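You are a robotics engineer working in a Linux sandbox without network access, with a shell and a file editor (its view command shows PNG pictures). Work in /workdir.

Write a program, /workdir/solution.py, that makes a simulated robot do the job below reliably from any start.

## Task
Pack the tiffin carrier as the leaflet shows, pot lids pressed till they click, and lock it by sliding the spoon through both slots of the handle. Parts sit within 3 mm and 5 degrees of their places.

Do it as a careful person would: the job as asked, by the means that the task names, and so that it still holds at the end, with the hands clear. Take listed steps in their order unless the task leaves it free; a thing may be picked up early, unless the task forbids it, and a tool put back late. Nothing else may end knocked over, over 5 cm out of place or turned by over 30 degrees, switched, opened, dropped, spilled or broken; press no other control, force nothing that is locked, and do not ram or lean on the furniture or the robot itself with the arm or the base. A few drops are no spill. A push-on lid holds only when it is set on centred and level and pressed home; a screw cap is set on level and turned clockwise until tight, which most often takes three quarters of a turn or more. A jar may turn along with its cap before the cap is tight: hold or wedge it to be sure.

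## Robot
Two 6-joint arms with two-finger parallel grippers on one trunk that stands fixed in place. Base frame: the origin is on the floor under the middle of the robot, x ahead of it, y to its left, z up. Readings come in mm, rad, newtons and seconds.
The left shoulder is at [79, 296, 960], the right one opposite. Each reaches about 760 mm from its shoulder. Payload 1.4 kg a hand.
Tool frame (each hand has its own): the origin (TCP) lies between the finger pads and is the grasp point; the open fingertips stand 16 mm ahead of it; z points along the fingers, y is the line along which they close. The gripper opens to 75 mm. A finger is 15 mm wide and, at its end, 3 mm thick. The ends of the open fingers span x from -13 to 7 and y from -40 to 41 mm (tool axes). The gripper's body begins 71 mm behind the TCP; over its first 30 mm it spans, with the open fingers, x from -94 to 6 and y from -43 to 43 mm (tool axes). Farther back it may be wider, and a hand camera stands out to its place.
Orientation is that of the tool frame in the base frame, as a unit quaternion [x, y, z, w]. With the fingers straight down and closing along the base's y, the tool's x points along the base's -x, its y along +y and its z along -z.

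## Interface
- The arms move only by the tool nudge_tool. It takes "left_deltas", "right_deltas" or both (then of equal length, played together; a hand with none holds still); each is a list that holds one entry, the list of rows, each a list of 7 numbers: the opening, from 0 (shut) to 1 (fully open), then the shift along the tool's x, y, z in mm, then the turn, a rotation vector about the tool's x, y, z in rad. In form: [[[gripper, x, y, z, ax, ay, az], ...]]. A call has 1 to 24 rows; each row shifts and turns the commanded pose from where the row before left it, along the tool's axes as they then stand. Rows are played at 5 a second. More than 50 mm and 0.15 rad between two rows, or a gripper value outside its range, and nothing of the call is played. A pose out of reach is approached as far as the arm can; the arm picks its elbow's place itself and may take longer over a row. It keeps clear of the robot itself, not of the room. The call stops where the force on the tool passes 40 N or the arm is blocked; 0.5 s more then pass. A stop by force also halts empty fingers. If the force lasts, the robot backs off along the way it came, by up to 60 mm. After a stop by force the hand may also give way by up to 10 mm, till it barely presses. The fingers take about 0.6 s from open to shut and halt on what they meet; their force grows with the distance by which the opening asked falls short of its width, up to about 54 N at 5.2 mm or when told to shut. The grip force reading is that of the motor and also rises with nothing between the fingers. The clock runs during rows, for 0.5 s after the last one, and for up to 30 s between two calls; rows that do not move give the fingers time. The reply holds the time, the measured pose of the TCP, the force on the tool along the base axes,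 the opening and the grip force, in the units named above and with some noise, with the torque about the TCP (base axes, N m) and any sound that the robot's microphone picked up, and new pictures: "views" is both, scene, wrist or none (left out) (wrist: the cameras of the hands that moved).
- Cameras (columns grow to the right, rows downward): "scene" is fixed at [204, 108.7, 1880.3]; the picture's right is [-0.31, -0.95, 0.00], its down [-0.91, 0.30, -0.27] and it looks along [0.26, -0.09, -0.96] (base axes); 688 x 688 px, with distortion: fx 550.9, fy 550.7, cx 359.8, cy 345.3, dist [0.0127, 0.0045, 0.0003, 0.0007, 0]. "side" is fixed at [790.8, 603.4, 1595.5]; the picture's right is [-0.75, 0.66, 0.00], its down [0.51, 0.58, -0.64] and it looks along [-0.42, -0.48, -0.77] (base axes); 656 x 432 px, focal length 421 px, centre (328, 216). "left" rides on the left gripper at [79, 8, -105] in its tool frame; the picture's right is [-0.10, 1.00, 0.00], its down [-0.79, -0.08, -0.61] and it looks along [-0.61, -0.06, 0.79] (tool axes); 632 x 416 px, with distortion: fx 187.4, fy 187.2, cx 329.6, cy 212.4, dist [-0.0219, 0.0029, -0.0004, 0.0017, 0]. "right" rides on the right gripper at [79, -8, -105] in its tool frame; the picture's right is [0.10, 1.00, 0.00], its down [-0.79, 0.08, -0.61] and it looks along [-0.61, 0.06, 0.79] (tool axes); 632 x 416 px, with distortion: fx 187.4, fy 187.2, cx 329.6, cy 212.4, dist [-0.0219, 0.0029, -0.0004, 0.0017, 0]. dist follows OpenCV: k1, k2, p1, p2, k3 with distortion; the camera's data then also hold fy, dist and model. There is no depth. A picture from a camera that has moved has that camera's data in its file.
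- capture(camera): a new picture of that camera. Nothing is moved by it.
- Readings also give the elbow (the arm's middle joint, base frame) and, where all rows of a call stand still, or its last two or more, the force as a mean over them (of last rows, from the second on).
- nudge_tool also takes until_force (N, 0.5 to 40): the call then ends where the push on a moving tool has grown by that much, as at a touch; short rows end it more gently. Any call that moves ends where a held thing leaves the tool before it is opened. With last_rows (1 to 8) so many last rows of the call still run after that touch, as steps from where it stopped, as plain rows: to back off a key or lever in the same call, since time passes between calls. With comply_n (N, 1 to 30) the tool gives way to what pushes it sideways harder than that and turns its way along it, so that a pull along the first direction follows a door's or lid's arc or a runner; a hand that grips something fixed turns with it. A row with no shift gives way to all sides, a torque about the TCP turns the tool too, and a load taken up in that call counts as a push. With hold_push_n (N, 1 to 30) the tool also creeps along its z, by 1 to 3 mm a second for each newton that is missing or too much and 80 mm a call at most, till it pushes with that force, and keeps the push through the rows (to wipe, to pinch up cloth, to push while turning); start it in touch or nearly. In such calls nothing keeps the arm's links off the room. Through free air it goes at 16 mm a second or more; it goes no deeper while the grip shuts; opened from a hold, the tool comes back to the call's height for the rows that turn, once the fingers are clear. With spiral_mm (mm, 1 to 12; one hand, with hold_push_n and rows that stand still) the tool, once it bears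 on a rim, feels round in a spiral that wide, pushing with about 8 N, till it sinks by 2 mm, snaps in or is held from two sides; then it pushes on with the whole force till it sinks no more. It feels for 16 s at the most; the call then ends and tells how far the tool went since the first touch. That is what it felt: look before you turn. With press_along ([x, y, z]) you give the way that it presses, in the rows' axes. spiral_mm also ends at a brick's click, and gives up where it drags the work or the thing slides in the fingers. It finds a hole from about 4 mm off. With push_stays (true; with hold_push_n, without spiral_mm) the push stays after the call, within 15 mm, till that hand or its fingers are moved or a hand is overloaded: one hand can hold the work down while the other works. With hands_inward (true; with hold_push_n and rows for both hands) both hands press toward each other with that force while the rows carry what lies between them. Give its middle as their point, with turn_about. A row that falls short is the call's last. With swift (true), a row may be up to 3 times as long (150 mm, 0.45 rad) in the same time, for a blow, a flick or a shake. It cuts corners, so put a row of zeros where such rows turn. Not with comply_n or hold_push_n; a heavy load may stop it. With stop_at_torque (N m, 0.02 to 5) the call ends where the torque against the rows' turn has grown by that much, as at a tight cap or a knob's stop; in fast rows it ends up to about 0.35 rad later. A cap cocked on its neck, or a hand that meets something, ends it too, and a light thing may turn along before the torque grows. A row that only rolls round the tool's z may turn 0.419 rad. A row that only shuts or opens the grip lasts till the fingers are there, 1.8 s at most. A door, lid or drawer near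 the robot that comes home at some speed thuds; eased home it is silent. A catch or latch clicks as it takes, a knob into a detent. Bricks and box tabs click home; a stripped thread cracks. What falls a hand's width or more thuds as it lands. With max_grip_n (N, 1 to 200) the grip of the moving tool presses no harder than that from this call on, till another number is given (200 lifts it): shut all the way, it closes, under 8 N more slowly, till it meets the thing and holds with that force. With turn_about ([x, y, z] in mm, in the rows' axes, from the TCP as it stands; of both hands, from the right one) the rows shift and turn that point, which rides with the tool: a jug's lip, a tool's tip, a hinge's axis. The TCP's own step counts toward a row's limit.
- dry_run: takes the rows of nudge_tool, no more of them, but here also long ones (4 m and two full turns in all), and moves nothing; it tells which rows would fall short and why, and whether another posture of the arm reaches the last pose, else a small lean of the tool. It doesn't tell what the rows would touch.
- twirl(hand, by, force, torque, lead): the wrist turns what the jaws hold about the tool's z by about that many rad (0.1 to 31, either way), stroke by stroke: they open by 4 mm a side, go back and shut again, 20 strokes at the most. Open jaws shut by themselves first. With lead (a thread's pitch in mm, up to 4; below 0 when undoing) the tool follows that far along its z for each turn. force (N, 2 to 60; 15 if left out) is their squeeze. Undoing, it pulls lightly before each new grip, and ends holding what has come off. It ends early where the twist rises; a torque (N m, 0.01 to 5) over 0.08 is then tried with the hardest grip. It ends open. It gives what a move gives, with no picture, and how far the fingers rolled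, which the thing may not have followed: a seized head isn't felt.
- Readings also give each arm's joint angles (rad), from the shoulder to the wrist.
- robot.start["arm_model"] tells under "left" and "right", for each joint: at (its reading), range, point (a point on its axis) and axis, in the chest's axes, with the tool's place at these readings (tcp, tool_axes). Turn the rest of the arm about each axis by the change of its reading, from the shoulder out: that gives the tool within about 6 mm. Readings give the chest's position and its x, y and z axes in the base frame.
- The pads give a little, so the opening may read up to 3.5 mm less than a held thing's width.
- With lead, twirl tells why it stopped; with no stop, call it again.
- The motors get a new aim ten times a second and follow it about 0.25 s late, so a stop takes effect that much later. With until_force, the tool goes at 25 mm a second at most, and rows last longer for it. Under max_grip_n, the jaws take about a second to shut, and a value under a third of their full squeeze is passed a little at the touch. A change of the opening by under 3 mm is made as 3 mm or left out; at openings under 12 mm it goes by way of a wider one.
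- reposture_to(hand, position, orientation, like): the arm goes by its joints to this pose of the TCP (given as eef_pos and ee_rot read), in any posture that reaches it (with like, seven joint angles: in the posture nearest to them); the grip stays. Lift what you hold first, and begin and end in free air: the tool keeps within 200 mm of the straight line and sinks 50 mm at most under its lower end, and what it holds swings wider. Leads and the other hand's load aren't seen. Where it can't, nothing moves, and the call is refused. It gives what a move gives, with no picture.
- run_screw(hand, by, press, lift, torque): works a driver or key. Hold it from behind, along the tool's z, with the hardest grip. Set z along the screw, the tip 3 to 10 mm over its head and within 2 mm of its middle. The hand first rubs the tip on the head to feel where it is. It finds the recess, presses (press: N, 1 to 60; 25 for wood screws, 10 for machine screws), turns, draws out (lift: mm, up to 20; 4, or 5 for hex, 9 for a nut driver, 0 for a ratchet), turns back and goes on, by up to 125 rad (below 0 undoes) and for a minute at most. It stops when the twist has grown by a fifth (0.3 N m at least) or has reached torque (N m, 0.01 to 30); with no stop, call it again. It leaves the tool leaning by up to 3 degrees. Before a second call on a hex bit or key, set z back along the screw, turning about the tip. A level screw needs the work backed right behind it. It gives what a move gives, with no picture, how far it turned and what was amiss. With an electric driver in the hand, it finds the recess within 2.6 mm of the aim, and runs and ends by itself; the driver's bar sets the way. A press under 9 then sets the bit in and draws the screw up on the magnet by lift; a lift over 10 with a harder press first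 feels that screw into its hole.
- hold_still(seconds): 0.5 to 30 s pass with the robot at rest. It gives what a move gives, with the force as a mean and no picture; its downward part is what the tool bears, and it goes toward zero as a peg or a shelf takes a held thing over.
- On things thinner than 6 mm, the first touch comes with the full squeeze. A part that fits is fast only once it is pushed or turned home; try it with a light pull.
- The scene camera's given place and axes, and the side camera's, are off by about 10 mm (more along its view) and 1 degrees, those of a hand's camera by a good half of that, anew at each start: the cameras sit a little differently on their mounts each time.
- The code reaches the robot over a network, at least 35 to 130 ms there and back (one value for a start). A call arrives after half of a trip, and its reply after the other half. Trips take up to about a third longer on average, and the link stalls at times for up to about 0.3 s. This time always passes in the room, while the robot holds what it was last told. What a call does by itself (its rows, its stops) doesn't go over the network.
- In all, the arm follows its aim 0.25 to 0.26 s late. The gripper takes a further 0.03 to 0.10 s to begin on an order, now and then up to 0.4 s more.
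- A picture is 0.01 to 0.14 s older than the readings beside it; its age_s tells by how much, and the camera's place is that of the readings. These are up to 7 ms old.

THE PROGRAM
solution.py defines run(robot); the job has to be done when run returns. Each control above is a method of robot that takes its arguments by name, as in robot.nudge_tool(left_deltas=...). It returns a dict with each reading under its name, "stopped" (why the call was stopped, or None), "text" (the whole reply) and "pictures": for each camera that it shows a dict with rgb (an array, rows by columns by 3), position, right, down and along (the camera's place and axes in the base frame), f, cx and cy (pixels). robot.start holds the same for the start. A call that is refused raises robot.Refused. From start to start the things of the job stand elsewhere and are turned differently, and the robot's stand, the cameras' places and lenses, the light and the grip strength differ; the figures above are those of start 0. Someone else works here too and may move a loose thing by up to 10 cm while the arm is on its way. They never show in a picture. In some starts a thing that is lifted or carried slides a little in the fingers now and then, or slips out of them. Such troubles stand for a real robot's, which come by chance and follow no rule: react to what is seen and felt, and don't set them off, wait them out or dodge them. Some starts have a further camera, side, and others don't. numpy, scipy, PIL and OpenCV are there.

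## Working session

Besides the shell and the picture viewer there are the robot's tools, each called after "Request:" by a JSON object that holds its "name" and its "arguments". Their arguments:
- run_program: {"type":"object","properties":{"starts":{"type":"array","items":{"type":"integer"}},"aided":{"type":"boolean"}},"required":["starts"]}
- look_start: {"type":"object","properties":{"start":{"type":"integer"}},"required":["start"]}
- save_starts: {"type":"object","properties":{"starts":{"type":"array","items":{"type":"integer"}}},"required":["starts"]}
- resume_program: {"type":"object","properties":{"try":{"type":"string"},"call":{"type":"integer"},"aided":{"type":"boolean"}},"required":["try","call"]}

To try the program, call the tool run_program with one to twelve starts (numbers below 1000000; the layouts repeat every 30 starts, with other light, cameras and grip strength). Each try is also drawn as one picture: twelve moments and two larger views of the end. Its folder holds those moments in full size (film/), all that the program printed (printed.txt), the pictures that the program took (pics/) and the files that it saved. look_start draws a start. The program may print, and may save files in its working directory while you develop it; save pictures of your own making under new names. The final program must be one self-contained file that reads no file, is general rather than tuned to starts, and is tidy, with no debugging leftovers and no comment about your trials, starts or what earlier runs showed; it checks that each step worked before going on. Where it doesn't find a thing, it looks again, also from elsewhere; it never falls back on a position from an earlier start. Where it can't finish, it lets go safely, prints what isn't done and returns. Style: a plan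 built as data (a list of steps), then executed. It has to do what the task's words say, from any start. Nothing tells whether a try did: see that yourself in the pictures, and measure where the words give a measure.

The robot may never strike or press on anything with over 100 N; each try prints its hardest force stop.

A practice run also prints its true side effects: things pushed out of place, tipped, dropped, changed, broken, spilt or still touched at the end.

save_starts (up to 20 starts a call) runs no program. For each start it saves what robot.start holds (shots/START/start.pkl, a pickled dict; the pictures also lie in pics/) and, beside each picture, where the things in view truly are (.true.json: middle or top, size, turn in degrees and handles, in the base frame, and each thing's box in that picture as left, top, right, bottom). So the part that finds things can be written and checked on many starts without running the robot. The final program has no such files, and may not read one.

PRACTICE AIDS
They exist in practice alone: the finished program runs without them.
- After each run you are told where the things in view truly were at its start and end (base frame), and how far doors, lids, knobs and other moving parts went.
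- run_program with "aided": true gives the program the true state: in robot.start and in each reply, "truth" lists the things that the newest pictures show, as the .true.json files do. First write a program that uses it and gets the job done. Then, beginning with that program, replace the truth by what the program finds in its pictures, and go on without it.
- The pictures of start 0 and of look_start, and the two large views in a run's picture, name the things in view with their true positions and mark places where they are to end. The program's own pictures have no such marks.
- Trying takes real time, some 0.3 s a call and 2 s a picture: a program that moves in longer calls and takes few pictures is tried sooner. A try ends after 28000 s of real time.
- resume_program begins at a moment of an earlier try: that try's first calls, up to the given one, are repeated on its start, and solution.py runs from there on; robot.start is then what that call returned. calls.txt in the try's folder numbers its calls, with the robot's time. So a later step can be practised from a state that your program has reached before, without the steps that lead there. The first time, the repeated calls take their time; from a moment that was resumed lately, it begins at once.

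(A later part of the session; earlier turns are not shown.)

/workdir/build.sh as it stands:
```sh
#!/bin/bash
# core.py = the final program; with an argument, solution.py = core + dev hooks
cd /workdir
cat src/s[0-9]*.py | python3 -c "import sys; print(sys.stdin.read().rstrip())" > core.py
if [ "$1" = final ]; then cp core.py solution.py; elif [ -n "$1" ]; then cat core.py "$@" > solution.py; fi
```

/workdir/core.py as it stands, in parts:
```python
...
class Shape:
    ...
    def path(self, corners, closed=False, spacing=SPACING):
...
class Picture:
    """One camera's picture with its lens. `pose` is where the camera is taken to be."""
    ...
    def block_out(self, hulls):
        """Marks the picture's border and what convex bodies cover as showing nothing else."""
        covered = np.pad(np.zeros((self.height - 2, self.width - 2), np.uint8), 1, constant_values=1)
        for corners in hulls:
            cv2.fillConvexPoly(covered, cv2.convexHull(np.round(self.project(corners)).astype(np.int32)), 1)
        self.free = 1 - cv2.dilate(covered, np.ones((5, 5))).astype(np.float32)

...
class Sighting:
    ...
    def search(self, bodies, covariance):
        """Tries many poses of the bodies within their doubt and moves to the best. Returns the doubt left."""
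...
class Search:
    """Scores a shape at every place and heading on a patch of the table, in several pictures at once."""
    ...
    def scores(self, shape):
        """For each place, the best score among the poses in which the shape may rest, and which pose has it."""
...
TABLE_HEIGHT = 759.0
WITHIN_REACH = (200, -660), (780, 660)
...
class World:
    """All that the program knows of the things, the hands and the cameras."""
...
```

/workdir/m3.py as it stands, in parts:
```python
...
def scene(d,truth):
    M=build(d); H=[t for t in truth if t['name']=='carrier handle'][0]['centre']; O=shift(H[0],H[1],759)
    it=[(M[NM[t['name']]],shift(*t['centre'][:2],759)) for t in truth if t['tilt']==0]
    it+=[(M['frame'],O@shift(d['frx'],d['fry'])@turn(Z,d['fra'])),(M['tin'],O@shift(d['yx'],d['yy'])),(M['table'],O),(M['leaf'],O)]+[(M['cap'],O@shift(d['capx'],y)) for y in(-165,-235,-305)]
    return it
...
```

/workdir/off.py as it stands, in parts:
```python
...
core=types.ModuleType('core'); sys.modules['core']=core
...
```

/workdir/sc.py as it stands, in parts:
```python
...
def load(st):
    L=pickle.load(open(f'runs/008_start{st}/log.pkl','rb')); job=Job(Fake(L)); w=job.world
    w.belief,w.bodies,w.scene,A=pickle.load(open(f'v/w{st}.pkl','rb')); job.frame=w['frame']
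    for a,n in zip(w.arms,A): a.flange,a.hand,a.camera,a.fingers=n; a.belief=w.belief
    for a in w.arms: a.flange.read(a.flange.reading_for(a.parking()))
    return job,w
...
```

```bash
cd /workdir && cat src/s2*.py hooks.py off.py
```

```text
# ---------------------------------------------------------------- the parts
# Each part's origin is the middle of its underside; y runs from strap to strap.

HALF_TURNS, ANY_TURN = headings(180), headings(10)
ROUND = dict(turns=ANY_TURN, shown=(1, 1, 1, 1, 1, 0))
ALONG_Y = turn(X, -90)
TIN_RADIUS, TIN_BORE, TIN_HEIGHT, TIN_FLOOR, TIN_PITCH = 66.0, 62.9, 56.0, 3.4, 50.0
FRAME_FLOOR, STRAP_INSIDE, STRAP_OUTSIDE, STRAP_TOP = 3.7, 67.8, 70.6, 210.7
TIN_BAND = ring(TIN_RADIUS, 23, 24)
SEATS = [turn(Z, angle) @ shift(34.0, 0, TIN_FLOOR) for angle in (0, 120, 240)]


def frame_shape():
    shape = Shape(60, headings(4, 180), HALF_TURNS)
    shape.circle(shift(z=6.5), 65.2)
    shape.circle(shift(z=6.5), 62.7)
    shape.tube(0, TIN_BORE, 0, FRAME_FLOOR)
    shape.tube(TIN_BORE, 65.2, 0, 6.5)
    for side in HALF_TURNS:
        for y in STRAP_INSIDE, STRAP_OUTSIDE:
            half = np.array([[13, y, 10], [13, y, 199], [8, y, STRAP_TOP]])
            shape.path(carry(side, np.r_[half, half[::-1] * [-1, 1, 1]]))
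            shape.rectangle(side @ shift(0, y, 183.1) @ ALONG_Y, 7, 3.3)
        shape.box((-13, STRAP_INSIDE, 0), (13, STRAP_OUTSIDE, 200), side)
        shape.box((-9, STRAP_INSIDE, 200), (9, STRAP_OUTSIDE, STRAP_TOP), side)
    shape.paint("steel", np.r_[ring(8, FRAME_FLOOR), ring(52, FRAME_FLOOR)], ring(76, 4))
    return shape


def tin_shape(colour):
    shape = Shape(60, headings(6, 180), STILL if colour == "red" else HALF_TURNS, slack=0.5)
    for radius, z in (TIN_RADIUS, TIN_HEIGHT), (TIN_BORE, TIN_HEIGHT), (TIN_RADIUS, 34.3), (TIN_RADIUS, 12.3):
        shape.circle(shift(z=z), radius)
    shape.rod((0, 0, 12), (0, 0, 54), TIN_RADIUS)
    shape.tube(TIN_BORE, TIN_RADIUS, 6, TIN_HEIGHT)
    shape.tube(0, 61, 0, TIN_FLOOR)
    shape.tube(58, 62, TIN_FLOOR, 7)
    for side in HALF_TURNS:
        for x, y, z in (17.4, 75.8, 50), (15, 73.3, 50), (17.4, 75.8, 40.2):
            shape.path(carry(side, [(-x, 65, z), (-x, y, z), (x, y, z), (x, 65, z)]), spacing=1.8)
        shape.box((-17.5, 73.2, 40), (17.5, 76, 50), side)
        shape.box((-17.5, 65, 40), (-15, 76, 50), side)
        shape.box((15, 65, 40), (17.5, 76, 50), side)
    if colour == "red":
        for seat in SEATS:
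            shape.circle(seat @ shift(z=4.4), 22.2)
    if colour == "yellow":
        for x in -51, -17, 17, 51:
            shape.box((x - 1.2, -28, TIN_FLOOR), (x + 1.2, 28, 10))
    shape.paint("steel", ring(64.5, TIN_HEIGHT), ring(73, TIN_HEIGHT))
    return shape


def pot_shape():
    shape = Shape(18, slack=0.2, **ROUND)
    shape.circle(shift(z=35), 19.7)
    shape.circle(shift(z=35), 18)
    shape.rod((0, 0, 3), (0, 0, 34), 19.8)
    shape.tube(18.2, 20, 0, 35)
    shape.tube(0, 18.2, 0, 29.4)
    shape.paint("chutney", ring(9, 29.5), ring(27, 29.5))
    return shape


def pot_lid_shape():
    shape = Shape(20, slack=0.15, **ROUND)
    shape.circle(shift(z=11.5), 22.4)
    shape.circle(shift(z=0.1), 22.7)
    shape.tube(0, 22.7, 0, 11)
    shape.paint("blue", ring(15, 11), ring(30, 8))
    return shape


def divider_shape():
    shape = Shape(30, headings(5, 90), headings(90), slack=0.2)
    for angle in 45, -45:
        blade = turn(Z, angle)
        shape.rectangle(blade @ shift(z=36), 59.5, 1.2)
        shape.box((-60, -1.3, 0), (60, 1.3, 36), blade)
        for x in -59.5, 59.5:
            shape.path(carry(blade, [(x, 0, 1), (x, 0, 35)]))
    return shape


def laddoo_shape(colour):
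    shape = Shape(16, turns=ANY_TURN, shown=(1, 1, 1, 0, 0, 0), slack=0.3)
    shape.globes.append((17.1 * Z, 18.75))
    shape.tube(0, 0.3, 17.3, 17.3, padding=18.3)
    shape.paint(colour, ring(10, 32.5), ring(26, 17.1))
    return shape


def roll_shape():
    shape = Shape(9, headings(10, 180), HALF_TURNS, shown=(1, 1, 1, 1, 0, 1), slack=0.15)
    shape.rod((0, -32, 10.3), (0, 32, 10.3), 10.35)
    for y in -35.1, 35.1:
        shape.circle(shift(0, y, 10.3) @ ALONG_Y, 9.9)
    shape.tube(0, 9.3, -34.5, 34.5, shift(z=10.3) @ ALONG_Y, padding=1)
    shape.paint("white", [(0, y, 20.8) for y in range(-28, 29, 7)], ring(1, 10.3) * [19, 50, 1])
    return shape


def lid_shape():
    shape = Shape(50, np.r_[STILL, headings(30) @ shift(z=21) @ turn(X, 21)], **ROUND)
    shape.circle(shift(z=8.3), TIN_RADIUS)
    shape.circle(shift(z=24), 14.2)
    shape.tube(0, TIN_RADIUS, 5.5, 8)
    shape.tube(0, 61, 0, 5.5)
    shape.tube(0, 30, 8, 12.5)
    shape.tube(0, 14.2, 8, 24)
    shape.paint("black", ring(8, 24), ring(35, 8))
    return shape


def handle_shape():
    shape = Shape(15, headings(6, 180), HALF_TURNS)
    shape.rod((0, -37, 70.3), (0, 37, 70.3), 8.85)
    shape.tube(0, 8.5, -38, 38, shift(z=70.3) @ ALONG_Y)
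    for side in HALF_TURNS:
        shape.circle(side @ shift(0, 38, 70.3) @ ALONG_Y, 8.85)
        shape.rectangle(side @ shift(0, 69.3, 42.8), 17.3, 5.6)
        shape.rectangle(side @ shift(0, 74.8, 13.7) @ ALONG_Y, 8.1, 4.2)
        for x, y in product((-17.3, 17.3), (63.7, 74.9)):
            shape.path(carry(side, [(x, y, 1), (x, y, 42)]))
        shape.box((-17.3, 63.7, 0), (17.3, 74.9, 42.8), side)
        shape.box((-2.5, 38, 68), (2.5, 66, 73), side)
        shape.box((-2.5, 64, 43), (2.5, 71, 70), side)
    shape.paint("black", [(0, y, 78.8) for y in range(-32, 33, 8)], ring(1, 70.3) * [19, 58, 1])
    return shape


def spoon_shape():
    """Its origin lies under the middle of the shank, with the bowl toward -y."""
    shape = Shape(10, headings(3) @ shift(z=15.7))
    half = np.array([[5, -61, 2.5], [5, 101.5, 2.5], [0.5, 113.5, 2.5]])
    shape.path(np.r_[half, half[::-1] * [-1, 1, 1]])
    shape.circle(shift(0, -88.2, 4), 25.5, stretch=17 / 25.5)
    shape.box((-5.1, -64, 0), (5.1, 104, 2.5))
    shape.box((-2, 104, 0), (2, 113, 2.5))
    for y in -80, -96:
        shape.tube(0, 16, -4, 3.5, shift(y=y))
    shape.paint("steel", [(0, y, 3.6) for y in range(-100, 100, 8)], ring(1, 2.5) * [25, 130, 1])
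    return shape


def leaflet_shape():
    shape = Shape(0, headings(2, 60))
    sheet = shift(z=5) @ turn(Y, -60) @ shift(150.5)
    shape.rectangle(sheet, 150.5, 210.5, spacing=7)
    shape.box((-150.5, -210.5, -3), (150.5, 210.5, 0), sheet)
    shape.paint("white", carry(sheet, list(product((-147, -140), range(-200, 201, 50), [0]))))
    return shape


# ---------------------------------------------------------------- the gripper, in its tool frame

# Cuts through a finger: z, x of its back edge, its thickness. Its front edge is straight.
FINGER = np.array([[16, -3, 2.8], [14, -5, 3.1], [8, -11.7, 4.2], [0, -19.8, 5.5], [-10, -28.1, 7.2],
                   [-22, -38, 12], [-34, -51, 17], [-44, -68, 21], [-52, -94, 24.1], [-63, -94, 24.1]])
FINGER_FRONT = 7.0
PALM = np.array(list(product((-94, 8), (-46, 46), (-62, -88))), float)
MOTOR = np.array(list(product((-70, -15), (-29, 29), (-88, -130))), float)
CAMERA_BALLS = np.array([(x, 0, -120, 7) for x in range(-10, 81, 10)] + [(90, 0, -113, 27)], float)
EXTREMITIES = np.r_[CAMERA_BALLS[-1:], [(-84, -35, -75, 14), (-84, 35, -75, 14), (0, 0, 0, 25)]]


def finger_cuts(gap):
    """The corners of the cuts through both fingers, as (finger, cut, corner, xyz)."""
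    cuts = np.array([list(product((back, FINGER_FRONT), (gap / 2, gap / 2 + thickness), [z]))
                     for z, back, thickness in FINGER])
    return np.array([cuts, cuts * [1, -1, 1]])


@lru_cache
def gripper_balls(gap):
    """Points with radii that cover the fingers, the palm, the motor and the camera."""
    balls = []
    for z in np.r_[16:-28:-4, -28:-64:-7]:
        back, thickness = (np.interp(-z, -FINGER[:, 0], FINGER[:, column]) for column in (1, 2))
        x = FINGER_FRONT - 0.35 * thickness
        while True:
            radius = np.interp(x, (back, FINGER_FRONT), (min(thickness, 8), thickness)) / 2
            balls += [(max(x, back + 0.7 * radius), side * (gap / 2 + radius), z, radius) for side in (-1, 1)]
            if x < back + 0.7 * radius:
                break
            x -= radius + 2
    width = max(46, gap / 2 + 24)
    balls += list(product(np.linspace(-83, -3, 7), np.linspace(11 - width, width - 11, 6), [-75], [14]))
    balls += list(product((-91, 5), (3 - width, width - 3), (-64, -75, -85), [6]))
    balls += [(-84, 0, -96, 16)] + [(-44, 0, z, 30) for z in range(-100, -201, -20)]
    return np.r_[np.array(balls, float), CAMERA_BALLS]


def gripper_shape(gap, side):
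    """The edges of the fingers that their own camera sees. The two grippers mirror each other."""
    shape = Shape()
    front = np.c_[np.full(8, 6.9), FINGER[1:9, 2] + 0.15, FINGER[1:9, 0]]
    back = np.c_[FINGER[1:6, 1], (10.4 - FINGER[1:6, 0]) / 22.5, FINGER[1:6, 0]]
    edges = [(sign, edge) for sign in (1, -1) for edge in [front] + [back] * (gap > 40)]
    edges.append((1, np.array([[7.5, 5, -60.9], [7.5, 20, -60.9]])))
    if gap > 60:
        edges += [(1, np.array([[3, 24.15, -61.1], [-14, 24.15, -61.1]])),
                  (-1, np.array([[7.8, -8, -62.9], [7.8, -33, -62.9]])),
                  (-1, np.array([[4.6, -35.1, -64], [4.6, -35.1, -69]]))]
    for sign, edge in edges:
        shape.path((edge + [0, gap / 2, 0]) * [1, -sign * side, 1], spacing=2)
    return shape


def pinch(depth, pitch):
    """The tool's pose when its pads reach that deep below a level edge along x, centred on the origin."""
    cos, sin = np.cos(np.radians(pitch)), np.sin(np.radians(pitch))
    front = FINGER[0, 0] - (depth + min(sin, 0) * 10) / cos
    span = (26.8 - 0.92 * front) / (cos + 0.92 * sin)
    return pointing(0, pitch) @ shift(span / 2 * cos - FINGER_FRONT, 0, -front - span / 2 * sin)


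def nip(x, z, pitch):
    """The tool's pose when the spot (x, z) of its pads lies beside the origin."""
    return pointing(0, pitch) @ shift(-x, 0, -z)




# ================= DEV HOOKS =================
import pickle, time, base64, zlib, traceback, os
np.set_printoptions(precision=1, suppress=True, linewidth=200)
_print = print
class G: T = {}; robot = None; calls = 0; looks = 0; f = None; t0 = time.time(); last = None; limit = 9999; fails = 0
def log(*a, loud=False):
    _print(*a, file=G.f, flush=True)
    if loud: _print(*a)
class Proxy:
    start = property(lambda s: G.robot.start)
    def __getattr__(s, name):
        if name.startswith('__'): raise AttributeError(name)
        def call(**k):
            if G.calls > G.limit: raise Abort('too many calls')
            t = time.time(); r = getattr(G.robot, name)(**k); u = G.T.setdefault(name[:3], [0, 0]); G.dt = time.time() - t; u[0] += 1; u[1] += round(time.time() - t, 1); G.calls += 1; G.last = r
            if name == 'capture': G.data = r['pictures'][k['camera']]
            return r
        return call
import sys, types
_m = sys.modules.get('core') if __name__ == 'core' else types.ModuleType('core')
for _k, _v in list(globals().items()):
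    if isinstance(_v, type) and _v.__module__ == __name__: _v.__module__ = 'core'; setattr(_m, _k, _v)
sys.modules['core'] = _m
Body.__getstate__ = lambda b: {**b.__dict__, 'shape': b.shape if b.name == 'fingers' else None}
def _set(b, d):
    b.__dict__.update(d); b.shape = {n: s for n, s, _ in THINGS}.get(b.name, b.shape)
Body.__setstate__ = _set
def six(T): v = to_vector(T); return np.r_[v[:3], np.degrees(v[3:])]
def wrap(cls, name, after=None, before=None):
    f = getattr(cls, name)
    def g(*a, **k):
        if before: before(*a, **k)
        try: r = f(*a, **k)
        except Setback as e:
            if after and name in ('play',): after('STOP ' + str(e), *a, **k)
            raise
        if after: after(r, *a, **k)
        return r
    setattr(cls, name, g)
BASEKEYS = ('stopped', 'text', 'time_s', 'pictures', 'chest')
TN = {'pot': 'chutney pot', 'roll': 'pitha roll', 'divider': 'cross divider', 'white laddoo': 'white coconut laddoo', 'handle': 'carrier handle', 'spoon': 'locking spoon'}
def true_of(b, truth=None):
    c = [t for t in truth or G.last.get('truth', ()) if t['name'] == TN.get(b.name, b.name)]
    if not c: return ''
    t = min(c, key=lambda t: np.linalg.norm(t['centre'] - b.pose[:3, 3])); return 'T[%d %d %d y%d t%d]' % (*t['centre'], t['yaw'], t['tilt'])
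def v(a, n=1): return '[' + ' '.join(f'{x:.{n}f}' for x in a) + ']'
def a_play(r, arm, commands, **k):
    c = commands[-1]; rd = arm.flange.reading; L = G.last
    extra = {a: b for a, b in L.items() if not a.startswith(BASEKEYS + ('left_', 'right_', 'truth')) and 'allow' not in a}
    log(f'   c{G.calls} {arm.side[0]}{len(commands)} t{L["time_s"]:.1f} r{G.dt:.1f}', v(arm.pose[:3, 3]), 'lag', v(c[:3, 3] - rd[:3, 3]), '%.1f' % apart(c, rd)[1], 'F', v(arm.force, 0), f'g{arm.gap}/{L[arm.side + "_finger_force"]:.0f}', true_of(arm.load) if arm.load else '', r or '', extra or '', k or '')
    if r: log(L['text'][:1500])
wrap(Arm, 'play', a_play)
def a_creep(r, arm, target, *a, **k): m = arm.miss(target); log('   creep ->', v(m[:3]), v(np.degrees(m[3:])), '' if r else 'SHORT')
wrap(Arm, 'creep', a_creep)
def b_sight(w, picture, arm=None):
    G.before = {b: b.local.copy() for b in w.bodies}; G.hb = arm.pose if arm else None; G.looks += 1
    if DUMP:
        rob = w.robot; pickle.dump((zlib.compress(pickle.dumps((w, arm))), G.data, G.last.get('truth')), open(f'L{G.looks:03d}.pkl', 'wb'))
def a_sight(r, w, picture, arm=None):
    txt = ''
    for b in w.bodies:
        d = six(inverse(G.before[b]) @ b.local)
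        if b in G.focus or (b.seen > 100 and b.support < .25): txt += f' | {b.name} {b.seen:.0f} s{b.support:.2f} c{-1 if b.colour is None else b.colour:.1f} d{v(d)}'
    log(f'  LOOK {G.looks} c{G.calls}', arm.side[0] + ' hand%s fg%.2f' % (v(six(inverse(G.hb) @ arm.pose)), arm.fingers.support) if arm else 'scene', txt)
    if DUMP: pickle.dump((picture.pose, [(b.name, b.pose, b.seen, b.support) for b in w.bodies], arm and (arm.pose, arm.gap, arm.sign)), open(f'P{G.looks:03d}.pkl', 'wb'))
G.focus = ()
wrap(World, 'sight', a_sight, b_sight)
wrap(Job, 'watch', None, lambda job, arm, *b, **k: setattr(G, 'focus', b))
wrap(World, 'locate', None, lambda w, s, p: log(' locate', [b.name for b in s] if len(s) < 9 else 'all', len(p)))
def describe(T):
    z = T[:3, 2]; y = T[:3, 1]; h = np.degrees(np.arctan2(-y[0], y[1])); zz = inverse(turn(Z, h))[:3, :3] @ z
    return 'h%.0f p%.0f r%.0f' % (h, np.degrees(np.arcsin(zz[0])), np.degrees(np.arcsin(y[2])))
G.quiet = False
def a_choose(way, job, step, *a, **k):
    if G.quiet: return
    log(f' WAY {step.name} {way.arm.side} cost {way.cost:.1f} drop {way.drop} from', way.part.pose[:3, 3], 'pick', describe(way.origin @ way.grip), 'put', describe(job.goal(step) @ way.put_turn @ way.grip), 'grip', way.grip[:3, 3])
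wrap(Job, 'choose', a_choose)
def a_reh(r, job, place, limit): log(' REHEARSE', v(six(place)), '%.1f' % r, 'cpu %.0f' % time.process_time())
_reh = Job.rehearse
def rehearse(job, step, place, limit=np.inf):
    G.quiet = True; r = _reh(job, step, place, limit); G.quiet = False; a_reh(r, job, place, limit); return r
Job.rehearse = rehearse
wrap(Job, 'misfit', lambda r, job, part, step: log('  MISFIT', part.name, v(r), v(six(inverse(job.goal(step)) @ part.pose))))
def print(*a, **k):
    if 'file' not in k: _print('!!', *a, file=G.f, flush=True)
    _print(*a, **k)
def tpose(t): return pose(t['centre']) @ turn(Z, t['yaw'])
def report(job, step):
    F = job.frame.pose; txt = ''
    log('  FRAME', v(six(F)), *[f'| {b.name} {v(six(inverse(F) @ b.pose))} {true_of(b)}' for b in job.packed][-2:])
    truth = (G.last or {}).get('truth') or ()
    if step.action != 'pack' or not job.packed or not truth: return
    b = job.packed[-1]; ref = [t for t in truth if t['name'] == ('red tin' if step.name.startswith('pot') or step.name == 'green tin' else 'green tin')]
    mine = [t for t in truth if t['name'] == TN.get(b.name, b.name)]
    if mine and ref:
        t = min(mine, key=lambda t: np.linalg.norm(t['centre'] - b.pose[:3, 3])); R = pose(ref[0]['centre']) @ turn(Z, (ref[0]['yaw'] + 180) % 180 - 90)
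        log('  TRUE', b.name, v(carry(inverse(R), t['centre'])), 'yaw %.0f tilt %.0f' % ((t['yaw'] - yaw_of(R)) % 180 - 90, t['tilt']), 'basetilt', ref[0]['tilt'], 'est', v(six(inverse(job.goal(step)) @ b.pose)), 'goal', v(step.place[:3, 3]))
class Abort(Exception): pass
Job.ATTEMPTS = 4
def run(robot):
    G.robot = robot; G.f = open('log.txt', 'w'); first = 0
    key = round(robot.start['left_eef_pos'][0] + robot.start['right_eef_pos'][1], 1); steps = SUBSETS.get(key, SUBSETS[None])
    log('BEGIN', time.time(), key, steps)
    try:
        if STATE: job, first, G.calls, G.looks = pickle.loads(zlib.decompress(base64.b64decode(STATE)))
        else: job = Job(Proxy())
        G.limit = G.calls + 150 + 27 * len([k for k in steps if k >= first])
        for k in [k for k in steps if k >= first]:
            open(f'S{k:02d}.bin', 'wb').write(zlib.compress(pickle.dumps((job, k, G.calls, G.looks))))
            log(f'STEP {k} {PLAN[k].name} call {G.calls} real {time.time() - G.t0:.0f} cpu {time.process_time():.0f}', {a: (b[0], round(b[1])) for a, b in G.T.items()})
            ok = job.do(PLAN[k]); report(job, PLAN[k])
            if not ok:
                log('FAILED', k, PLAN[k].name, loud=True); G.fails += 1; job.finish()
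                if G.fails > 2 or any(a.load for a in job.world.arms) or PLAN[k].name.endswith('tin'): break
                job.packed += job.candidates(PLAN[k])[:1]
        open(f'S{k + 1:02d}.bin', 'wb').write(zlib.compress(pickle.dumps((job, k + 1, G.calls, G.looks))))
        job.finish(); log('DONE call', G.calls, loud=True)
    except Exception:
        log(traceback.format_exc()[-1500:]); print(traceback.format_exc().splitlines()[-1])
    log('END', G.calls, round(time.time() - G.t0), round(time.process_time()), G.T, (G.last or {}).get('time_s'), time.time())
# offline access to the dumps: from off import *
import sys,types,glob,io
core=types.ModuleType('core'); sys.modules['core']=core
exec(open('/workdir/core.py').read()+open('/workdir/hooks.py').read().replace("\nwrap(","\n0 and wrap("),core.__dict__)
from core import *
def grid(ims,cols):
    h=max(i.shape[0] for i in ims);w=max(i.shape[1] for i in ims); M=np.zeros((h*-(-len(ims)//cols),w*cols,3),np.uint8)
    for k,i in enumerate(ims): M[k//cols*h:k//cols*h+i.shape[0],k%cols*w:k%cols*w+i.shape[1]]=i
    return M
def save(im,n='v/m0.png'): cv2.imwrite(n,im[...,::-1])
def rdir(run): return sorted(glob.glob(f'/workdir/runs/{run}*'))[0]
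def look(run,n,after=True):
    "world, arm, picture (with rgb), truth of look n"
    d=rdir(run); z,data,truth=pickle.load(open(f'{d}/L{n:03d}.pkl','rb')); w,arm=pickle.loads(zlib.decompress(z))
    p=Picture(data); p.rgb=np.asarray(data['rgb'])[...,:3]; p.pose=(arm.camera if arm else w.scene).pose; p.block_out(arm.hulls() if arm else [])
    if after:
        C,B,A=pickle.load(open(f'{d}/P{n:03d}.pkl','rb'))
        if arm: arm.hand.local=inverse(arm.flange.pose)@A[0]; arm.camera.local=inverse(A[0])@C; arm.fingers.shape=gripper_shape(arm.gap,arm.sign)
        p.pose=C
        for b,(_,T,b.seen,b.support) in zip(w.bodies,B): b.parent=None; b.local=T
    return w,arm,p,truth
def overlay(w,arm,p,s=2,box=None,dots=True,label=''):
    x0,y0,x1,y1=box or (0,0,p.width,p.height)
    im=cv2.resize(np.ascontiguousarray(p.rgb[y0:y1,x0:x1]),None,fx=s,fy=s,interpolation=cv2.INTER_CUBIC)
    if dots:
        class C: pose=p.pose
        S=Sighting(w.belief,p,C,w.bodies,arm and arm.fingers); S.pick_edges()
        for b,(P,_) in S.edges.items():
            for u in (p.project(carry(b.pose,P))-[x0,y0]+.5)*s-.5: cv2.circle(im,(int(u[0]*16),int(u[1]*16)),10 if s<3 else 14,(0,255,0),-1,cv2.LINE_AA,4)
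    if arm: im=np.ascontiguousarray(im[::-1,::-1])
    cv2.putText(im,str(label),(3,14),0,.5,(255,255,0)); return im
def state(run,k): return pickle.loads(zlib.decompress(open(f'{rdir(run)}/S{k:02d}.bin','rb').read()))[0]
def ortho(p,T,O,U,V,ru,rv,s=4,label=''):
    u,vv=np.meshgrid(np.arange(ru[0],ru[1],1/s),np.arange(rv[1],rv[0],-1/s))
    P=carry(T,(np.array(O,float)+u[...,None]*U+vv[...,None]*V).reshape(-1,3)).reshape(u.shape+(3,))
    im=cv2.remap(p.rgb,p.project(P).astype(np.float32),None,cv2.INTER_CUBIC); st=10
    for a in range(-(-ru[0]//st)*st,ru[1],st):
        x=int(round((a-ru[0])*s))
        if a%20==0 or s>4: cv2.putText(im,str(a),(x+2,10),0,.33,(0,255,255))
        for b in range(-(-rv[0]//st)*st,rv[1],st):
            y=int(round((rv[1]-b)*s)); im[max(y-1,0):y+1,max(x-1,0):x+1]=(0,255,0)
    for b in range(-(-rv[0]//st)*st,rv[1],st): cv2.putText(im,str(b),(0,int((rv[1]-b)*s)-2),0,.33,(0,255,255))
    cv2.putText(im,str(label),(25,25),0,.4,(255,255,0)); return im
def square(b): return min(b.pose@HALF_TURNS,key=lambda f:abs(yaw_of(f)))
```

```bash
cd /workdir && cat fs3.py | head -60; ls runs | tr '\n' ' '; ls shots | tr '\n' ' '; ls shots/0; cat src/s8*.py
```

```text
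from fs import *
ladG=G([((r,p),shift(z=17.7)@pointing(0,p,r)@shift(1,0,-tz)) for r in range(-30,31,5) for p in range(-20,61,5) for tz in(11,)])
th=layout([{'name':'carrier handle','centre':[300,0,0.]}]); F=pose((424,0,759))
base=[x.placed(F) for x in th['frame'][0].solids]+[x.placed(F@shift(z=53)) for x in th['green'][0].solids]+[x.placed(F@shift(z=56)) for x in th['divider'][0].solids]
print(len(gripper_balls(40)))
for x,y in (35,0),(0,35),(-35,0):
  for drop in 0,5,10,15,20:
    T=(F@shift(x,y,56+drop)@ROUND[:,None]@ladG[1][None]).reshape(-1,4,4); Gb=gripper_balls(40)
    c=clearance(np.concatenate([carry(T,Gb[:,:3]),np.broadcast_to(Gb[:,3:],(len(T),len(Gb),1))],-1),base); o=np.argsort(-c)[:4]
    print(x,y,drop,[(round(float(c[i]),1),round(yaw_of(ROUND[i//len(ladG[0])])),*ladG[0][i%len(ladG[0])]) for i in o])
003_start3 004_start0 005_start2 006_start2 007_start2 008_start0 008_start1 008_start13 008_start16 008_start18 008_start22 008_start25 008_start29 008_start3 008_start4 008_start5 008_start8 009_start2 010_start2 011_start5 012_start5 013_start2 013_start5 014_start2 015_start2 016_start2 017_start2 018_start0 018_start13 018_start2 018_start5 018_start7 018_start9 019_start0 020_start0 020_start1 020_start13 020_start14 020_start18 020_start2 020_start22 020_start3 020_start4 020_start5 020_start7 020_start9 021_start0 022_start0 023_start0 024_start0 024_start13 024_start2 024_start22 024_start3 024_start9 025_start13 025_start2 025_start22 026_start30 026_start31 026_start32 026_start33 026_start34 026_start35 026_start37 026_start39 026_start43 026_start52 028_start32 028_start33 028_start34 028_start38 028_start46 028_start55 028_start59 0 1 10 11 12 13 14 15 16 17 18 19 2 20 21 22 23 24 25 26 27 28 29 3 32 4 5 6 7 8 9 pics
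start.pkl
# ---------------------------------------------------------------- planning

AMPLE = 25.0


def clearance(arm, tools, gap, solids, load=None):
    """For a stack of the tool's poses, how far the arm and its load stay from solids and from the table."""
    own = gripper_balls(gap) if load is None else np.r_[gripper_balls(gap), load]
    wrist = arm.linkage.balls(tools)
    points = np.concatenate([carry(tools, own[:, :3]), wrist[..., :3]], 1).reshape(-1, 3).astype(np.float32)
    radii = np.tile(np.r_[own[:, 3], wrist[0, :, 3]], len(tools)).astype(np.float32)
    x, y, z = np.ascontiguousarray(points.T)
    least = np.minimum(2 * (z - radii - TABLE_HEIGHT) + 2, AMPLE)
    lowest = (z - radii).min()
    for solid in solids:
        centre, half = solid.bounds
        if centre[2] + half[2] + AMPLE < lowest:
            continue
        near = np.flatnonzero(np.abs(y - np.float32(centre[1])) - radii < half[1] + AMPLE)
        for column, k in (z, 2), (x, 0):
            near = near[np.abs(column[near] - centre[k]) - radii[near] < half[k] + AMPLE]
        if len(near):
            least[near] = np.minimum(least[near], solid.distance(points[near]) - radii[near])
    return least.reshape(len(tools), -1).min(1)


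def drawn_back(tools, distance):
    """The tool, moved up as steeply as it can while its pads slide along what lies between them."""
    across = tools[..., :3, 1]
    return moved(tools, distance * unit(Z - across * across[..., 2:]))


def strain(arm, paths, gap, solids, wanted):
    """How near each path, a row of the tool's poses, comes to the arm's limits, to obstacles and to a level view."""
    flat = paths.reshape((-1,) + paths.shape[-3:])
    room = np.full(len(flat), -1.0)
    likely = np.flatnonzero(arm.linkage.room(flat[:, 0]) > -25)
    room[likely] = arm.room(flat[likely]).min(1)
    cost, reached = np.full(len(flat), np.inf), np.flatnonzero(room > 1.5)
    if len(reached):
        clear = clearance(arm, flat[reached].reshape(-1, 4, 4), gap, solids).reshape(len(reached), -1).min(1)
        slope = flat[reached, 0, 2, :3] @ unit(arm.camera.local[:3, 3])
        cost[reached] = 10 * np.exp(-room[reached] / 4) + 10 * np.exp(-np.maximum(clear, -4) / wanted) + 4 * np.exp(-10 * slope)
    return cost.reshape(paths.shape[:-3])


def waypoints(arm, goal, count):
    """Poses through which a way may lead, and which of them the hand has passed before.

    The others lie beside each end, on arcs about the shoulder, and at random between the ends.
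    """
    start, shoulder = arm.pose, pose(arm.linkage.base)
    random, nodes = np.random.default_rng(count), [start, goal]
    for frame in arm.passed[:-40:-1]:
        if all(sum(apart(frame, node)) > 8 for node in nodes):
            nodes.append(frame)
    known = len(nodes)
    sweep = np.diff([np.degrees(np.arctan2(*(end - shoulder)[1::-1, 3])) for end in (start, goal)])[0]
    for (end, sign), part in product(((start, 1), (goal, -1)), (1 / 3, 2 / 3, 1)):
        nodes.append(shoulder @ turn(Z, sign * part * sweep) @ inverse(shoulder) @ end)
    for end in start, goal:
        backward = unit(-end[:3, 2] * [1, 1, 0] + 0.3 * end[:3, 0] * [1, 1, 0])
        nodes += [moved(end, way * far + Z * up)
                  for way, far in ((X, 0), *product((-X, backward), (50, 110, 180))) for up in (0, 40, 100)][1:]
    for end in [start, goal] * count:
        place = start[:3, 3] + random.random() * (goal - start)[:3, 3] + random.uniform((-180, -60, 0), (20, 60, 130))
        axes = turn(Z, random.uniform(-100, 100)) @ end if arm.load else pointing(*random.uniform((-60, 10), (60, 40)))
        nodes.append(pose(place, axes[:3, :3]))
        step = random.random() * random.uniform((-170, -80, -10, -50), (20, 80, 90, 50))
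        nodes.append(pose(end[:3, 3] + step[:3], (turn(Z, step[3]) @ end)[:3, :3]))
    return np.array(nodes), np.arange(len(nodes)) < known


def cheapest_legs(costs):
    """The cost and the legs of the cheapest path from node 0 to node 1."""
    total, previous = dijkstra(costs, indices=0, return_predecessors=True)
    legs = [(previous[1], 1)]
    while legs[0][0] > 0:
        legs.insert(0, (previous[legs[0][0]], legs[0][0]))
    return total[1], legs


def route(arm, goal, solids):
    """The corners of a clear way to a goal, each with the least clearance on the way to it. A load stays level.

    Legs are checked only as the cheapest path comes to use them; those that pass where one was blocked are tried later.
    """
    load = arm.load and np.concatenate([solid.placed(arm.load.local).balls() for solid in arm.load.shape.solids])
    for count in 25, 60, 100:
        nodes, known = waypoints(arm, goal, count)
        clear = clearance(arm, nodes, arm.gap, solids, load)
        least = min(4, clear[0] - 1, clear[1] - 1)
        room = arm.room(nodes)
        nodes, tightest = nodes[known | (clear > least + 3) & (room > 3)], min(0.5, room[0] - 0.5)
        spans = nodes[None, :, :3, 3] - nodes[:, None, :3, 3]
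        cosine = (np.einsum("aij,bij->ab", nodes[:, :3, :3], nodes[:, :3, :3]) - 1) / 2
        costs = np.linalg.norm(spans, axis=-1) + 60 * np.arccos(np.clip(cosine, -1, 1)) + 50
        suspect, margins, best, lowest = np.zeros_like(costs), np.full_like(costs, np.nan), None, np.inf
        for turn_number in range(8 * count):
            total, legs = cheapest_legs(costs + suspect * np.isnan(margins))
            if total >= 0.97 * lowest or best and turn_number > 80:
                break
            for a, b in [leg for leg in legs[::-1] if np.isnan(margins[leg])]:
                steps = between(nodes[a], nodes[b], 12, 4)
                room = arm.room(steps)
                clear = clearance(arm, steps, arm.gap, solids, load) if room.min() > tightest else room - 99
                margins[a, b] = clear.min()
                costs[a, b] += 150 * np.exp(-clear / 5).sum() if clear.min() > least else np.inf
                if clear.min() < 12:
                    spot = steps[clear.argmin(), :3, 3] - nodes[:, None, :3, 3]
                    along = np.clip(dot(spot, spans) / (dot(spans, spans) + 1), 0, 1)
                    suspect += 40 * (np.linalg.norm(along[..., None] * spans - spot, axis=-1) < 35)
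                if clear.min() <= least:
                    break
            if sum(costs[leg] for leg in legs) < lowest:
                best, lowest = [(nodes[b], margins[a, b]) for a, b in legs], sum(costs[leg] for leg in legs)
        if best:
            return best
    raise Setback(f"the {arm.side} arm finds no clear way")
```

```bash
cd /workdir && head -c 1500 shots/0/pics/*scene*.true.json; ls shots/0/pics; head -30 runs/028_start38/log.txt | cut -c1-300; df -h /workdir | tail -1
```

```text
{"time_s": 0.0, "things": [{"name": "red tin", "centre": [420.0, 445.0, 787.0], "size": [152.0, 132.0, 56.0], "yaw": -90.0, "tilt": 0, "foot_top_z": [759.0, 815.0], "box": [114, 422, 188, 494]}, {"name": "chutney pot", "centre": [370.0, -65.0, 776.0], "size": [40.0, 40.0, 35.0], "yaw": 0.0, "tilt": 0, "foot_top_z": [759.0, 794.0], "box": [404, 387, 425, 409]}, {"name": "chutney pot", "centre": [370.0, -135.0, 776.0], "size": [40.0, 40.0, 35.0], "yaw": -90.0, "tilt": 0, "foot_top_z": [759.0, 794.0], "box": [435, 376, 458, 398]}, {"name": "chutney pot", "centre": [370.0, -205.0, 776.0], "size": [40.0, 40.0, 35.0], "yaw": -90.0, "tilt": 0, "foot_top_z": [759.0, 794.0], "box": [467, 365, 489, 388]}, {"name": "pitha roll", "centre": [343.0, -290.0, 769.0], "size": [72.0, 21.0, 20.0], "yaw": -90.0, "tilt": 0, "foot_top_z": [759.0, 779.0], "box": [503, 366, 539, 386]}, {"name": "cross divider", "centre": [550.0, -90.0, 777.0], "size": [87.0, 87.0, 36.0], "yaw": 0.0, "tilt": 0, "foot_top_z": [759.0, 795.0], "box": [369, 288, 422, 340]}, {"name": "orange laddoo", "centre": [520.0, -217.0, 777.0], "size": [38.0, 38.0, 36.0], "yaw": 0.0, "tilt": 0, "foot_top_z": [759.0, 794.0], "box": [447, 300, 465, 318]}, {"name": "white coconut laddoo", "centre": [520.0, -287.0, 777.0], "size":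 [38.0, 38.0, 36.0], "yaw": 0.0, "tilt": 0, "foot_top_z": [759.0, 794.0], "box": [478, 290, 496, 308]}, {"name": "green tin", "centre": [580.0, 445.0, 787.0], "size": [152.0, 132.0, 56.0], "yaw": -90.0, "tilt":000_left.json
000_left.png
000_left.true.json
000_right.json
000_right.png
000_right.true.json
000_scene.json
000_scene.png
000_scene.true.json
000_side.json
000_side.png
000_side.true.json
BEGIN 1798307764.342973 -140.2 [0, 1, 2, 3, 4, 5, 6, 7, 8, 9, 10, 11, 12, 13, 14, 15, 16, 17, 18, 19, 20, 21, 22]
STEP 0 frame call 0 real 0 cpu 1 {}
   c1 l12 t3.1 r5.7 [142.2 503.6 1008.5] lag [-0.4 0.7 0.5] 0.1 F [0 -2 -2] g75.1/0    
   c2 r9 t5.5 r3.9 [141.5 -504.8 1008.5] lag [0.3 0.5 0.5] 0.5 F [1 -1 0] g75.1/0    
 locate all 1
  LOOK 1 c3 scene  | yellow tin 785 s0.24 c-1.0 d[-0.1 -1.3 -0.0 0.0 -0.0 -0.0] | frame 734 s0.14 c-1.0 d[0.1 0.1 0.0 -0.0 -0.0 -0.0]
   c4 l11 t17.1 r16.8 [345.4 212.6 1009.6] lag [1.0 -1.1 -0.4] 0.3 F [-3 0 -1] g75.1/0    
  LOOK 2 c5 l hand[-40.1 11.7 1.1 2.6 -0.9 1.7] fg0.58  | carrier lid 191 s0.22 c-1.0 d[-0.1 -0.1 0.1 0.2 -0.0 -0.0] | yellow tin 509 s0.13 c-1.0 d[-0.1 0.1 -0.0 -0.0 -0.0 0.0] | frame 837 s0.11 c-1.0 d[-0.0 0.2 0.1 0.0 0.0 -0.0]
   c6 l11 t21.0 r6.0 [142.8 503.2 1008.2] lag [-0.6 0.5 0.9] 0.2 F [-0 -2 -1] g75.1/0    
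   c7 r10 t23.6 r5.0 [356.1 -251.0 1009.2] lag [0.3 -0.6 0.0] 0.5 F [0 0 0] g75.1/0    
  LOOK 3 c8 r hand[-25.5 -0.7 3.8 1.9 5.4 -1.4] fg0.56  | carrier lid 155 s0.16 c0.2 d[0.2 0.4 -0.2 0.0 -0.0 -0.0] | yellow tin 385 s0.07 c-1.0 d[-0.1 0.0 0.0 0.0 -0.0 0.0] | frame 727 s0.06 c-1.0 d[0.4 -1.0 -0.2 0.0 -0.0 0.0]
   c9 r10 t27.5 r4.0 [142.1 -503.0 1009.3] lag [-0.1 -1.5 0.6] 0.3 F [-0 2 -1] g75.1/0    
 locate ['carrier lid', 'yellow tin', 'frame', 'white laddoo', 'white laddoo', 'roll', 'roll', 'orange laddoo'] 3
/dev/vda        252G  7.8G   74G  10% /
```

```bash
cd /workdir && cat > sv.py <<'EOF'
from off import *
import off, time
print=core._print
START=pickle.load(open('/workdir/shots/0/start.pkl','rb'))
class R: start=START
def scenes():
    seen=set()
    for d in sorted(glob.glob('/workdir/runs/02[0-9]_*'))[::-1]:
        f=d+'/L001.pkl'
        if not os.path.exists(f): continue
        n=d.split('start')[1]
        if n in seen: continue
        z,data,truth=pickle.load(open(f,'rb'))
        if np.asarray(data['rgb']).shape[0]!=688 or not truth: continue
        seen.add(n); yield d.split('/')[-1],data,truth
def shots():
    import json
    for n in list(range(30))+[32]:
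        s=pickle.load(open(f'/workdir/shots/{n}/start.pkl','rb'))
        yield f'shot{n}',s['pictures']['scene'],json.load(open(f'/workdir/shots/{n}/pics/000_scene.true.json'))['things']
HS={}
for ks,h in (((0,14),(410,100)),((1,25),(460,-50)),((2,18),(360,-50)),((3,10,11),(460,50)),((4,20,21,23),(410,-100)),((5,6,16,17,19,26),(410,-50)),((7,8,12,27),(410,50)),((9,24,28,29),(460,0)),((13,15),(460,-100)),((22,),(360,50))):
    for k in ks: HS[k]=np.array(h,float)
OFF={'frame':[(125,0)],'red tin':[(10,345)],'green tin':[(170,346)],'yellow tin':[(-35,185)],'pot':[(-40,-165),(-40,-235),(-40,-305)],'pot lid':[(30,-165),(30,-235),(30,-305)],'divider':[(140,-190)],'orange laddoo':[(110,-317),(180,-317)],'white laddoo':[(110,-387),(180,-387)],'roll':[(-67,-390),(-15,-390),(37,-390)],'spoon':[(-85,-22)],'handle':[(0,0)]}
def places(label,truth):
    import re
    H=HS[int(re.search(r'(\d+)$',label).group(1))%30]
    P={k:H+np.array(v,float) for k,v in OFF.items()}
    l=[t for t in truth if 'lid' in t['name'] and 'carrier' in t['name']]
    if l: P['carrier lid']=np.array([l[0]['centre'][:2]])
    return P
def world(data):
    w=World(R); p=Picture(data); p.rgb=np.asarray(data['rgb'])[...,:3]; w.scene.local=p.pose; p.block_out([]); return w,p
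if __name__=='__main__':
  big=['carrier lid','red tin','green tin','yellow tin','frame']
  for label,data,truth in scenes():
    w,p=world(data); P=places(label,truth); t=time.time()
    S=Search([p],*WITHIN_REACH,TABLE_HEIGHT); txt=''
    for n in ('carrier lid','red tin','green tin','frame'):
        sc,wh=S.scores(w[n].shape); far=np.ones(sc.shape,bool); txt+=' | '+n[:5]
        for m in big:
            if m in P:
                d=np.linalg.norm(S.places[...,:2]-P[m][0],axis=-1); txt+=' %.2f'%sc[d<45].max(); far&=d>=45
        txt+=' (%.2f)'%sc[far].max()
    print(label,txt,flush=True)
EOF
export OMP_NUM_THREADS=1; ./build.sh; time python3 sv.py
```

```text
028_start59  | carri 0.43 0.23 0.24 0.26 0.25 (0.29) | red t 0.35 0.33 0.30 0.37 0.32 (0.17) | green 0.40 0.35 0.36 0.43 0.37 (0.19) | frame 0.33 0.21 0.20 0.28 0.44 (0.21)
028_start55  | carri 0.34 0.25 0.23 0.27 0.23 (0.26) | red t 0.31 0.40 0.30 0.41 0.31 (0.17) | green 0.35 0.39 0.35 0.48 0.35 (0.19) | frame 0.35 0.27 0.21 0.30 0.44 (0.23)
028_start46  | carri 0.50 0.27 0.25 0.32 0.16 (0.26) | red t 0.27 0.41 0.33 0.40 0.24 (0.17) | green 0.34 0.43 0.40 0.46 0.27 (0.19) | frame 0.30 0.28 0.25 0.28 0.31 (0.23)
028_start38  | carri 0.29 0.20 0.23 0.27 0.25 (0.27) | red t 0.36 0.40 0.26 0.38 0.31 (0.19) | green 0.42 0.38 0.31 0.45 0.37 (0.21) | frame 0.30 0.22 0.16 0.28 0.37 (0.30)
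028_start34  | carri 0.36 0.23 0.25 0.24 0.24 (0.28) | red t 0.30 0.35 0.28 0.32 0.28 (0.16) | green 0.35 0.35 0.35 0.40 0.33 (0.19) | frame 0.28 0.23 0.20 0.24 0.35 (0.21)
028_start33  | carri 0.46 0.24 0.24 0.25 0.24 (0.25) | red t 0.19 0.36 0.29 0.32 0.25 (0.15) | green 0.23 0.38 0.36 0.39 0.29 (0.17) | frame 0.22 0.22 0.21 0.21 0.32 (0.22)
028_start32  | carri 0.49 0.37 0.28 0.29 0.20 (0.26) | red t 0.19 0.32 0.33 0.27 0.19 (0.17) | green 0.22 0.35 0.40 0.34 0.21 (0.16) | frame 0.39 0.32 0.35 0.35 0.45 (0.23)
026_start52  | carri 0.35 0.26 0.26 0.28 0.22 (0.27) | red t 0.28 0.36 0.25 0.33 0.26 (0.17) | green 0.34 0.38 0.32 0.38 0.30 (0.19) | frame 0.28 0.24 0.14 0.25 0.34 (0.21)
026_start43  | carri 0.52 0.31 0.27 0.25 0.20 (0.25) | red t 0.27 0.46 0.36 0.40 0.21 (0.15) | green 0.29 0.46 0.42 0.48 0.25 (0.16) | frame 0.22 0.28 0.26 0.29 0.25 (0.23)
026_start39  | carri 0.36 0.24 0.24 0.26 0.22 (0.27) | red t 0.28 0.33 0.26 0.33 0.27 (0.17) | green 0.32 0.35 0.32 0.40 0.29 (0.19) | frame 0.24 0.17 0.17 0.22 0.34 (0.23)
026_start37  | carri 0.34 0.23 0.24 0.25 0.22 (0.28) | red t 0.31 0.40 0.30 0.35 0.25 (0.16) | green 0.35 0.38 0.35 0.41 0.30 (0.18) | frame 0.31 0.25 0.20 0.28 0.32 (0.22)
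026_start35  | carri 0.27 0.20 0.21 0.22 0.20 (0.26) | red t 0.32 0.35 0.25 0.34 0.28 (0.15) | green 0.38 0.37 0.32 0.40 0.33 (0.16) | frame 0.28 0.25 0.15 0.27 0.38 (0.24)
026_start31  | carri 0.53 0.33 0.36 0.26 0.19 (0.34) | red t 0.28 0.41 0.39 0.40 0.23 (0.16) | green 0.32 0.44 0.46 0.47 0.25 (0.19) | frame 0.31 0.31 0.30 0.31 0.33 (0.34)
026_start30  | carri 0.46 0.29 0.26 0.29 0.26 (0.28) | red t 0.36 0.45 0.37 0.39 0.33 (0.17) | green 0.41 0.45 0.43 0.46 0.39 (0.18) | frame 0.24 0.30 0.27 0.33 0.42 (0.24)
025_start22  | carri 0.50 0.29 0.28 0.28 0.21 (0.28) | red t 0.23 0.36 0.38 0.30 0.22 (0.16) | green 0.29 0.39 0.45 0.36 0.24 (0.18) | frame 0.40 0.37 0.36 0.38 0.45 (0.25)
025_start2  | carri 0.57 0.29 0.26 0.27 0.21 (0.32) | red t 0.25 0.38 0.41 0.33 0.22 (0.17) | green 0.30 0.39 0.47 0.41 0.25 (0.17) | frame 0.40 0.29 0.32 0.33 0.43 (0.33)
025_start13  | carri 0.55 0.30 0.29 0.22 0.15 (0.25) | red t 0.25 0.47 0.38 0.42 0.22 (0.16) | green 0.29 0.46 0.46 0.49 0.25 (0.17) | frame 0.27 0.30 0.30 0.32 0.24 (0.22)
024_start9  | carri 0.50 0.23 0.21 0.24 0.25 (0.26) | red t 0.36 0.46 0.35 0.39 0.34 (0.17) | green 0.41 0.46 0.42 0.47 0.37 (0.18) | frame 0.31 0.31 0.24 0.33 0.42 (0.27)
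024_start3  | carri 0.56 0.31 0.23 0.29 0.19 (0.29) | red t 0.27 0.45 0.36 0.41 0.23 (0.16) | green 0.28 0.46 0.42 0.48 0.26 (0.17) | frame 0.24 0.30 0.20 0.29 0.28 (0.32)
024_start0  | carri 0.44 0.22 0.27 0.26 0.22 (0.26) | red t 0.26 0.49 0.37 0.41 0.31 (0.15) | green 0.30 0.46 0.43 0.47 0.36 (0.17) | frame 0.27 0.31 0.25 0.34 0.38 (0.22)
020_start7  | carri 0.31 0.25 0.29 0.24 0.16 (0.26) | red t 0.27 0.42 0.29 0.32 0.20 (0.16) | green 0.31 0.41 0.33 0.37 0.22 (0.17) | frame 0.23 0.28 0.19 0.24 0.24 (0.22)
020_start5  | carri 0.55 0.27 0.26 0.25 0.22 (0.27) | red t 0.27 0.40 0.37 0.37 0.28 (0.17) | green 0.33 0.42 0.41 0.44 0.31 (0.18) | frame 0.32 0.30 0.27 0.30 0.40 (0.23)
020_start18  | carri 0.49 0.24 0.26 0.29 0.23 (0.28) | red t 0.34 0.40 0.41 0.38 0.29 (0.18) | green 0.40 0.40 0.47 0.42 0.35 (0.18) | frame 0.27 0.30 0.32 0.32 0.46 (0.22)
020_start14  | carri 0.40 0.24 0.25 0.26 0.20 (0.27) | red t 0.14 0.36 0.30 0.33 0.16 (0.29) | green 0.17 0.38 0.36 0.41 0.17 (0.34) | frame 0.31 0.23 0.21 0.27 0.39 (0.23)
020_start1  | carri 0.33 0.22 0.29 0.23 0.20 (0.25) | red t 0.33 0.43 0.32 0.35 0.26 (0.15) | green 0.38 0.41 0.37 0.40 0.30 (0.16) | frame 0.30 0.29 0.22 0.27 0.31 (0.24)
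real	1m32.631s
user	1m27.759s
sys	0m2.046s
```

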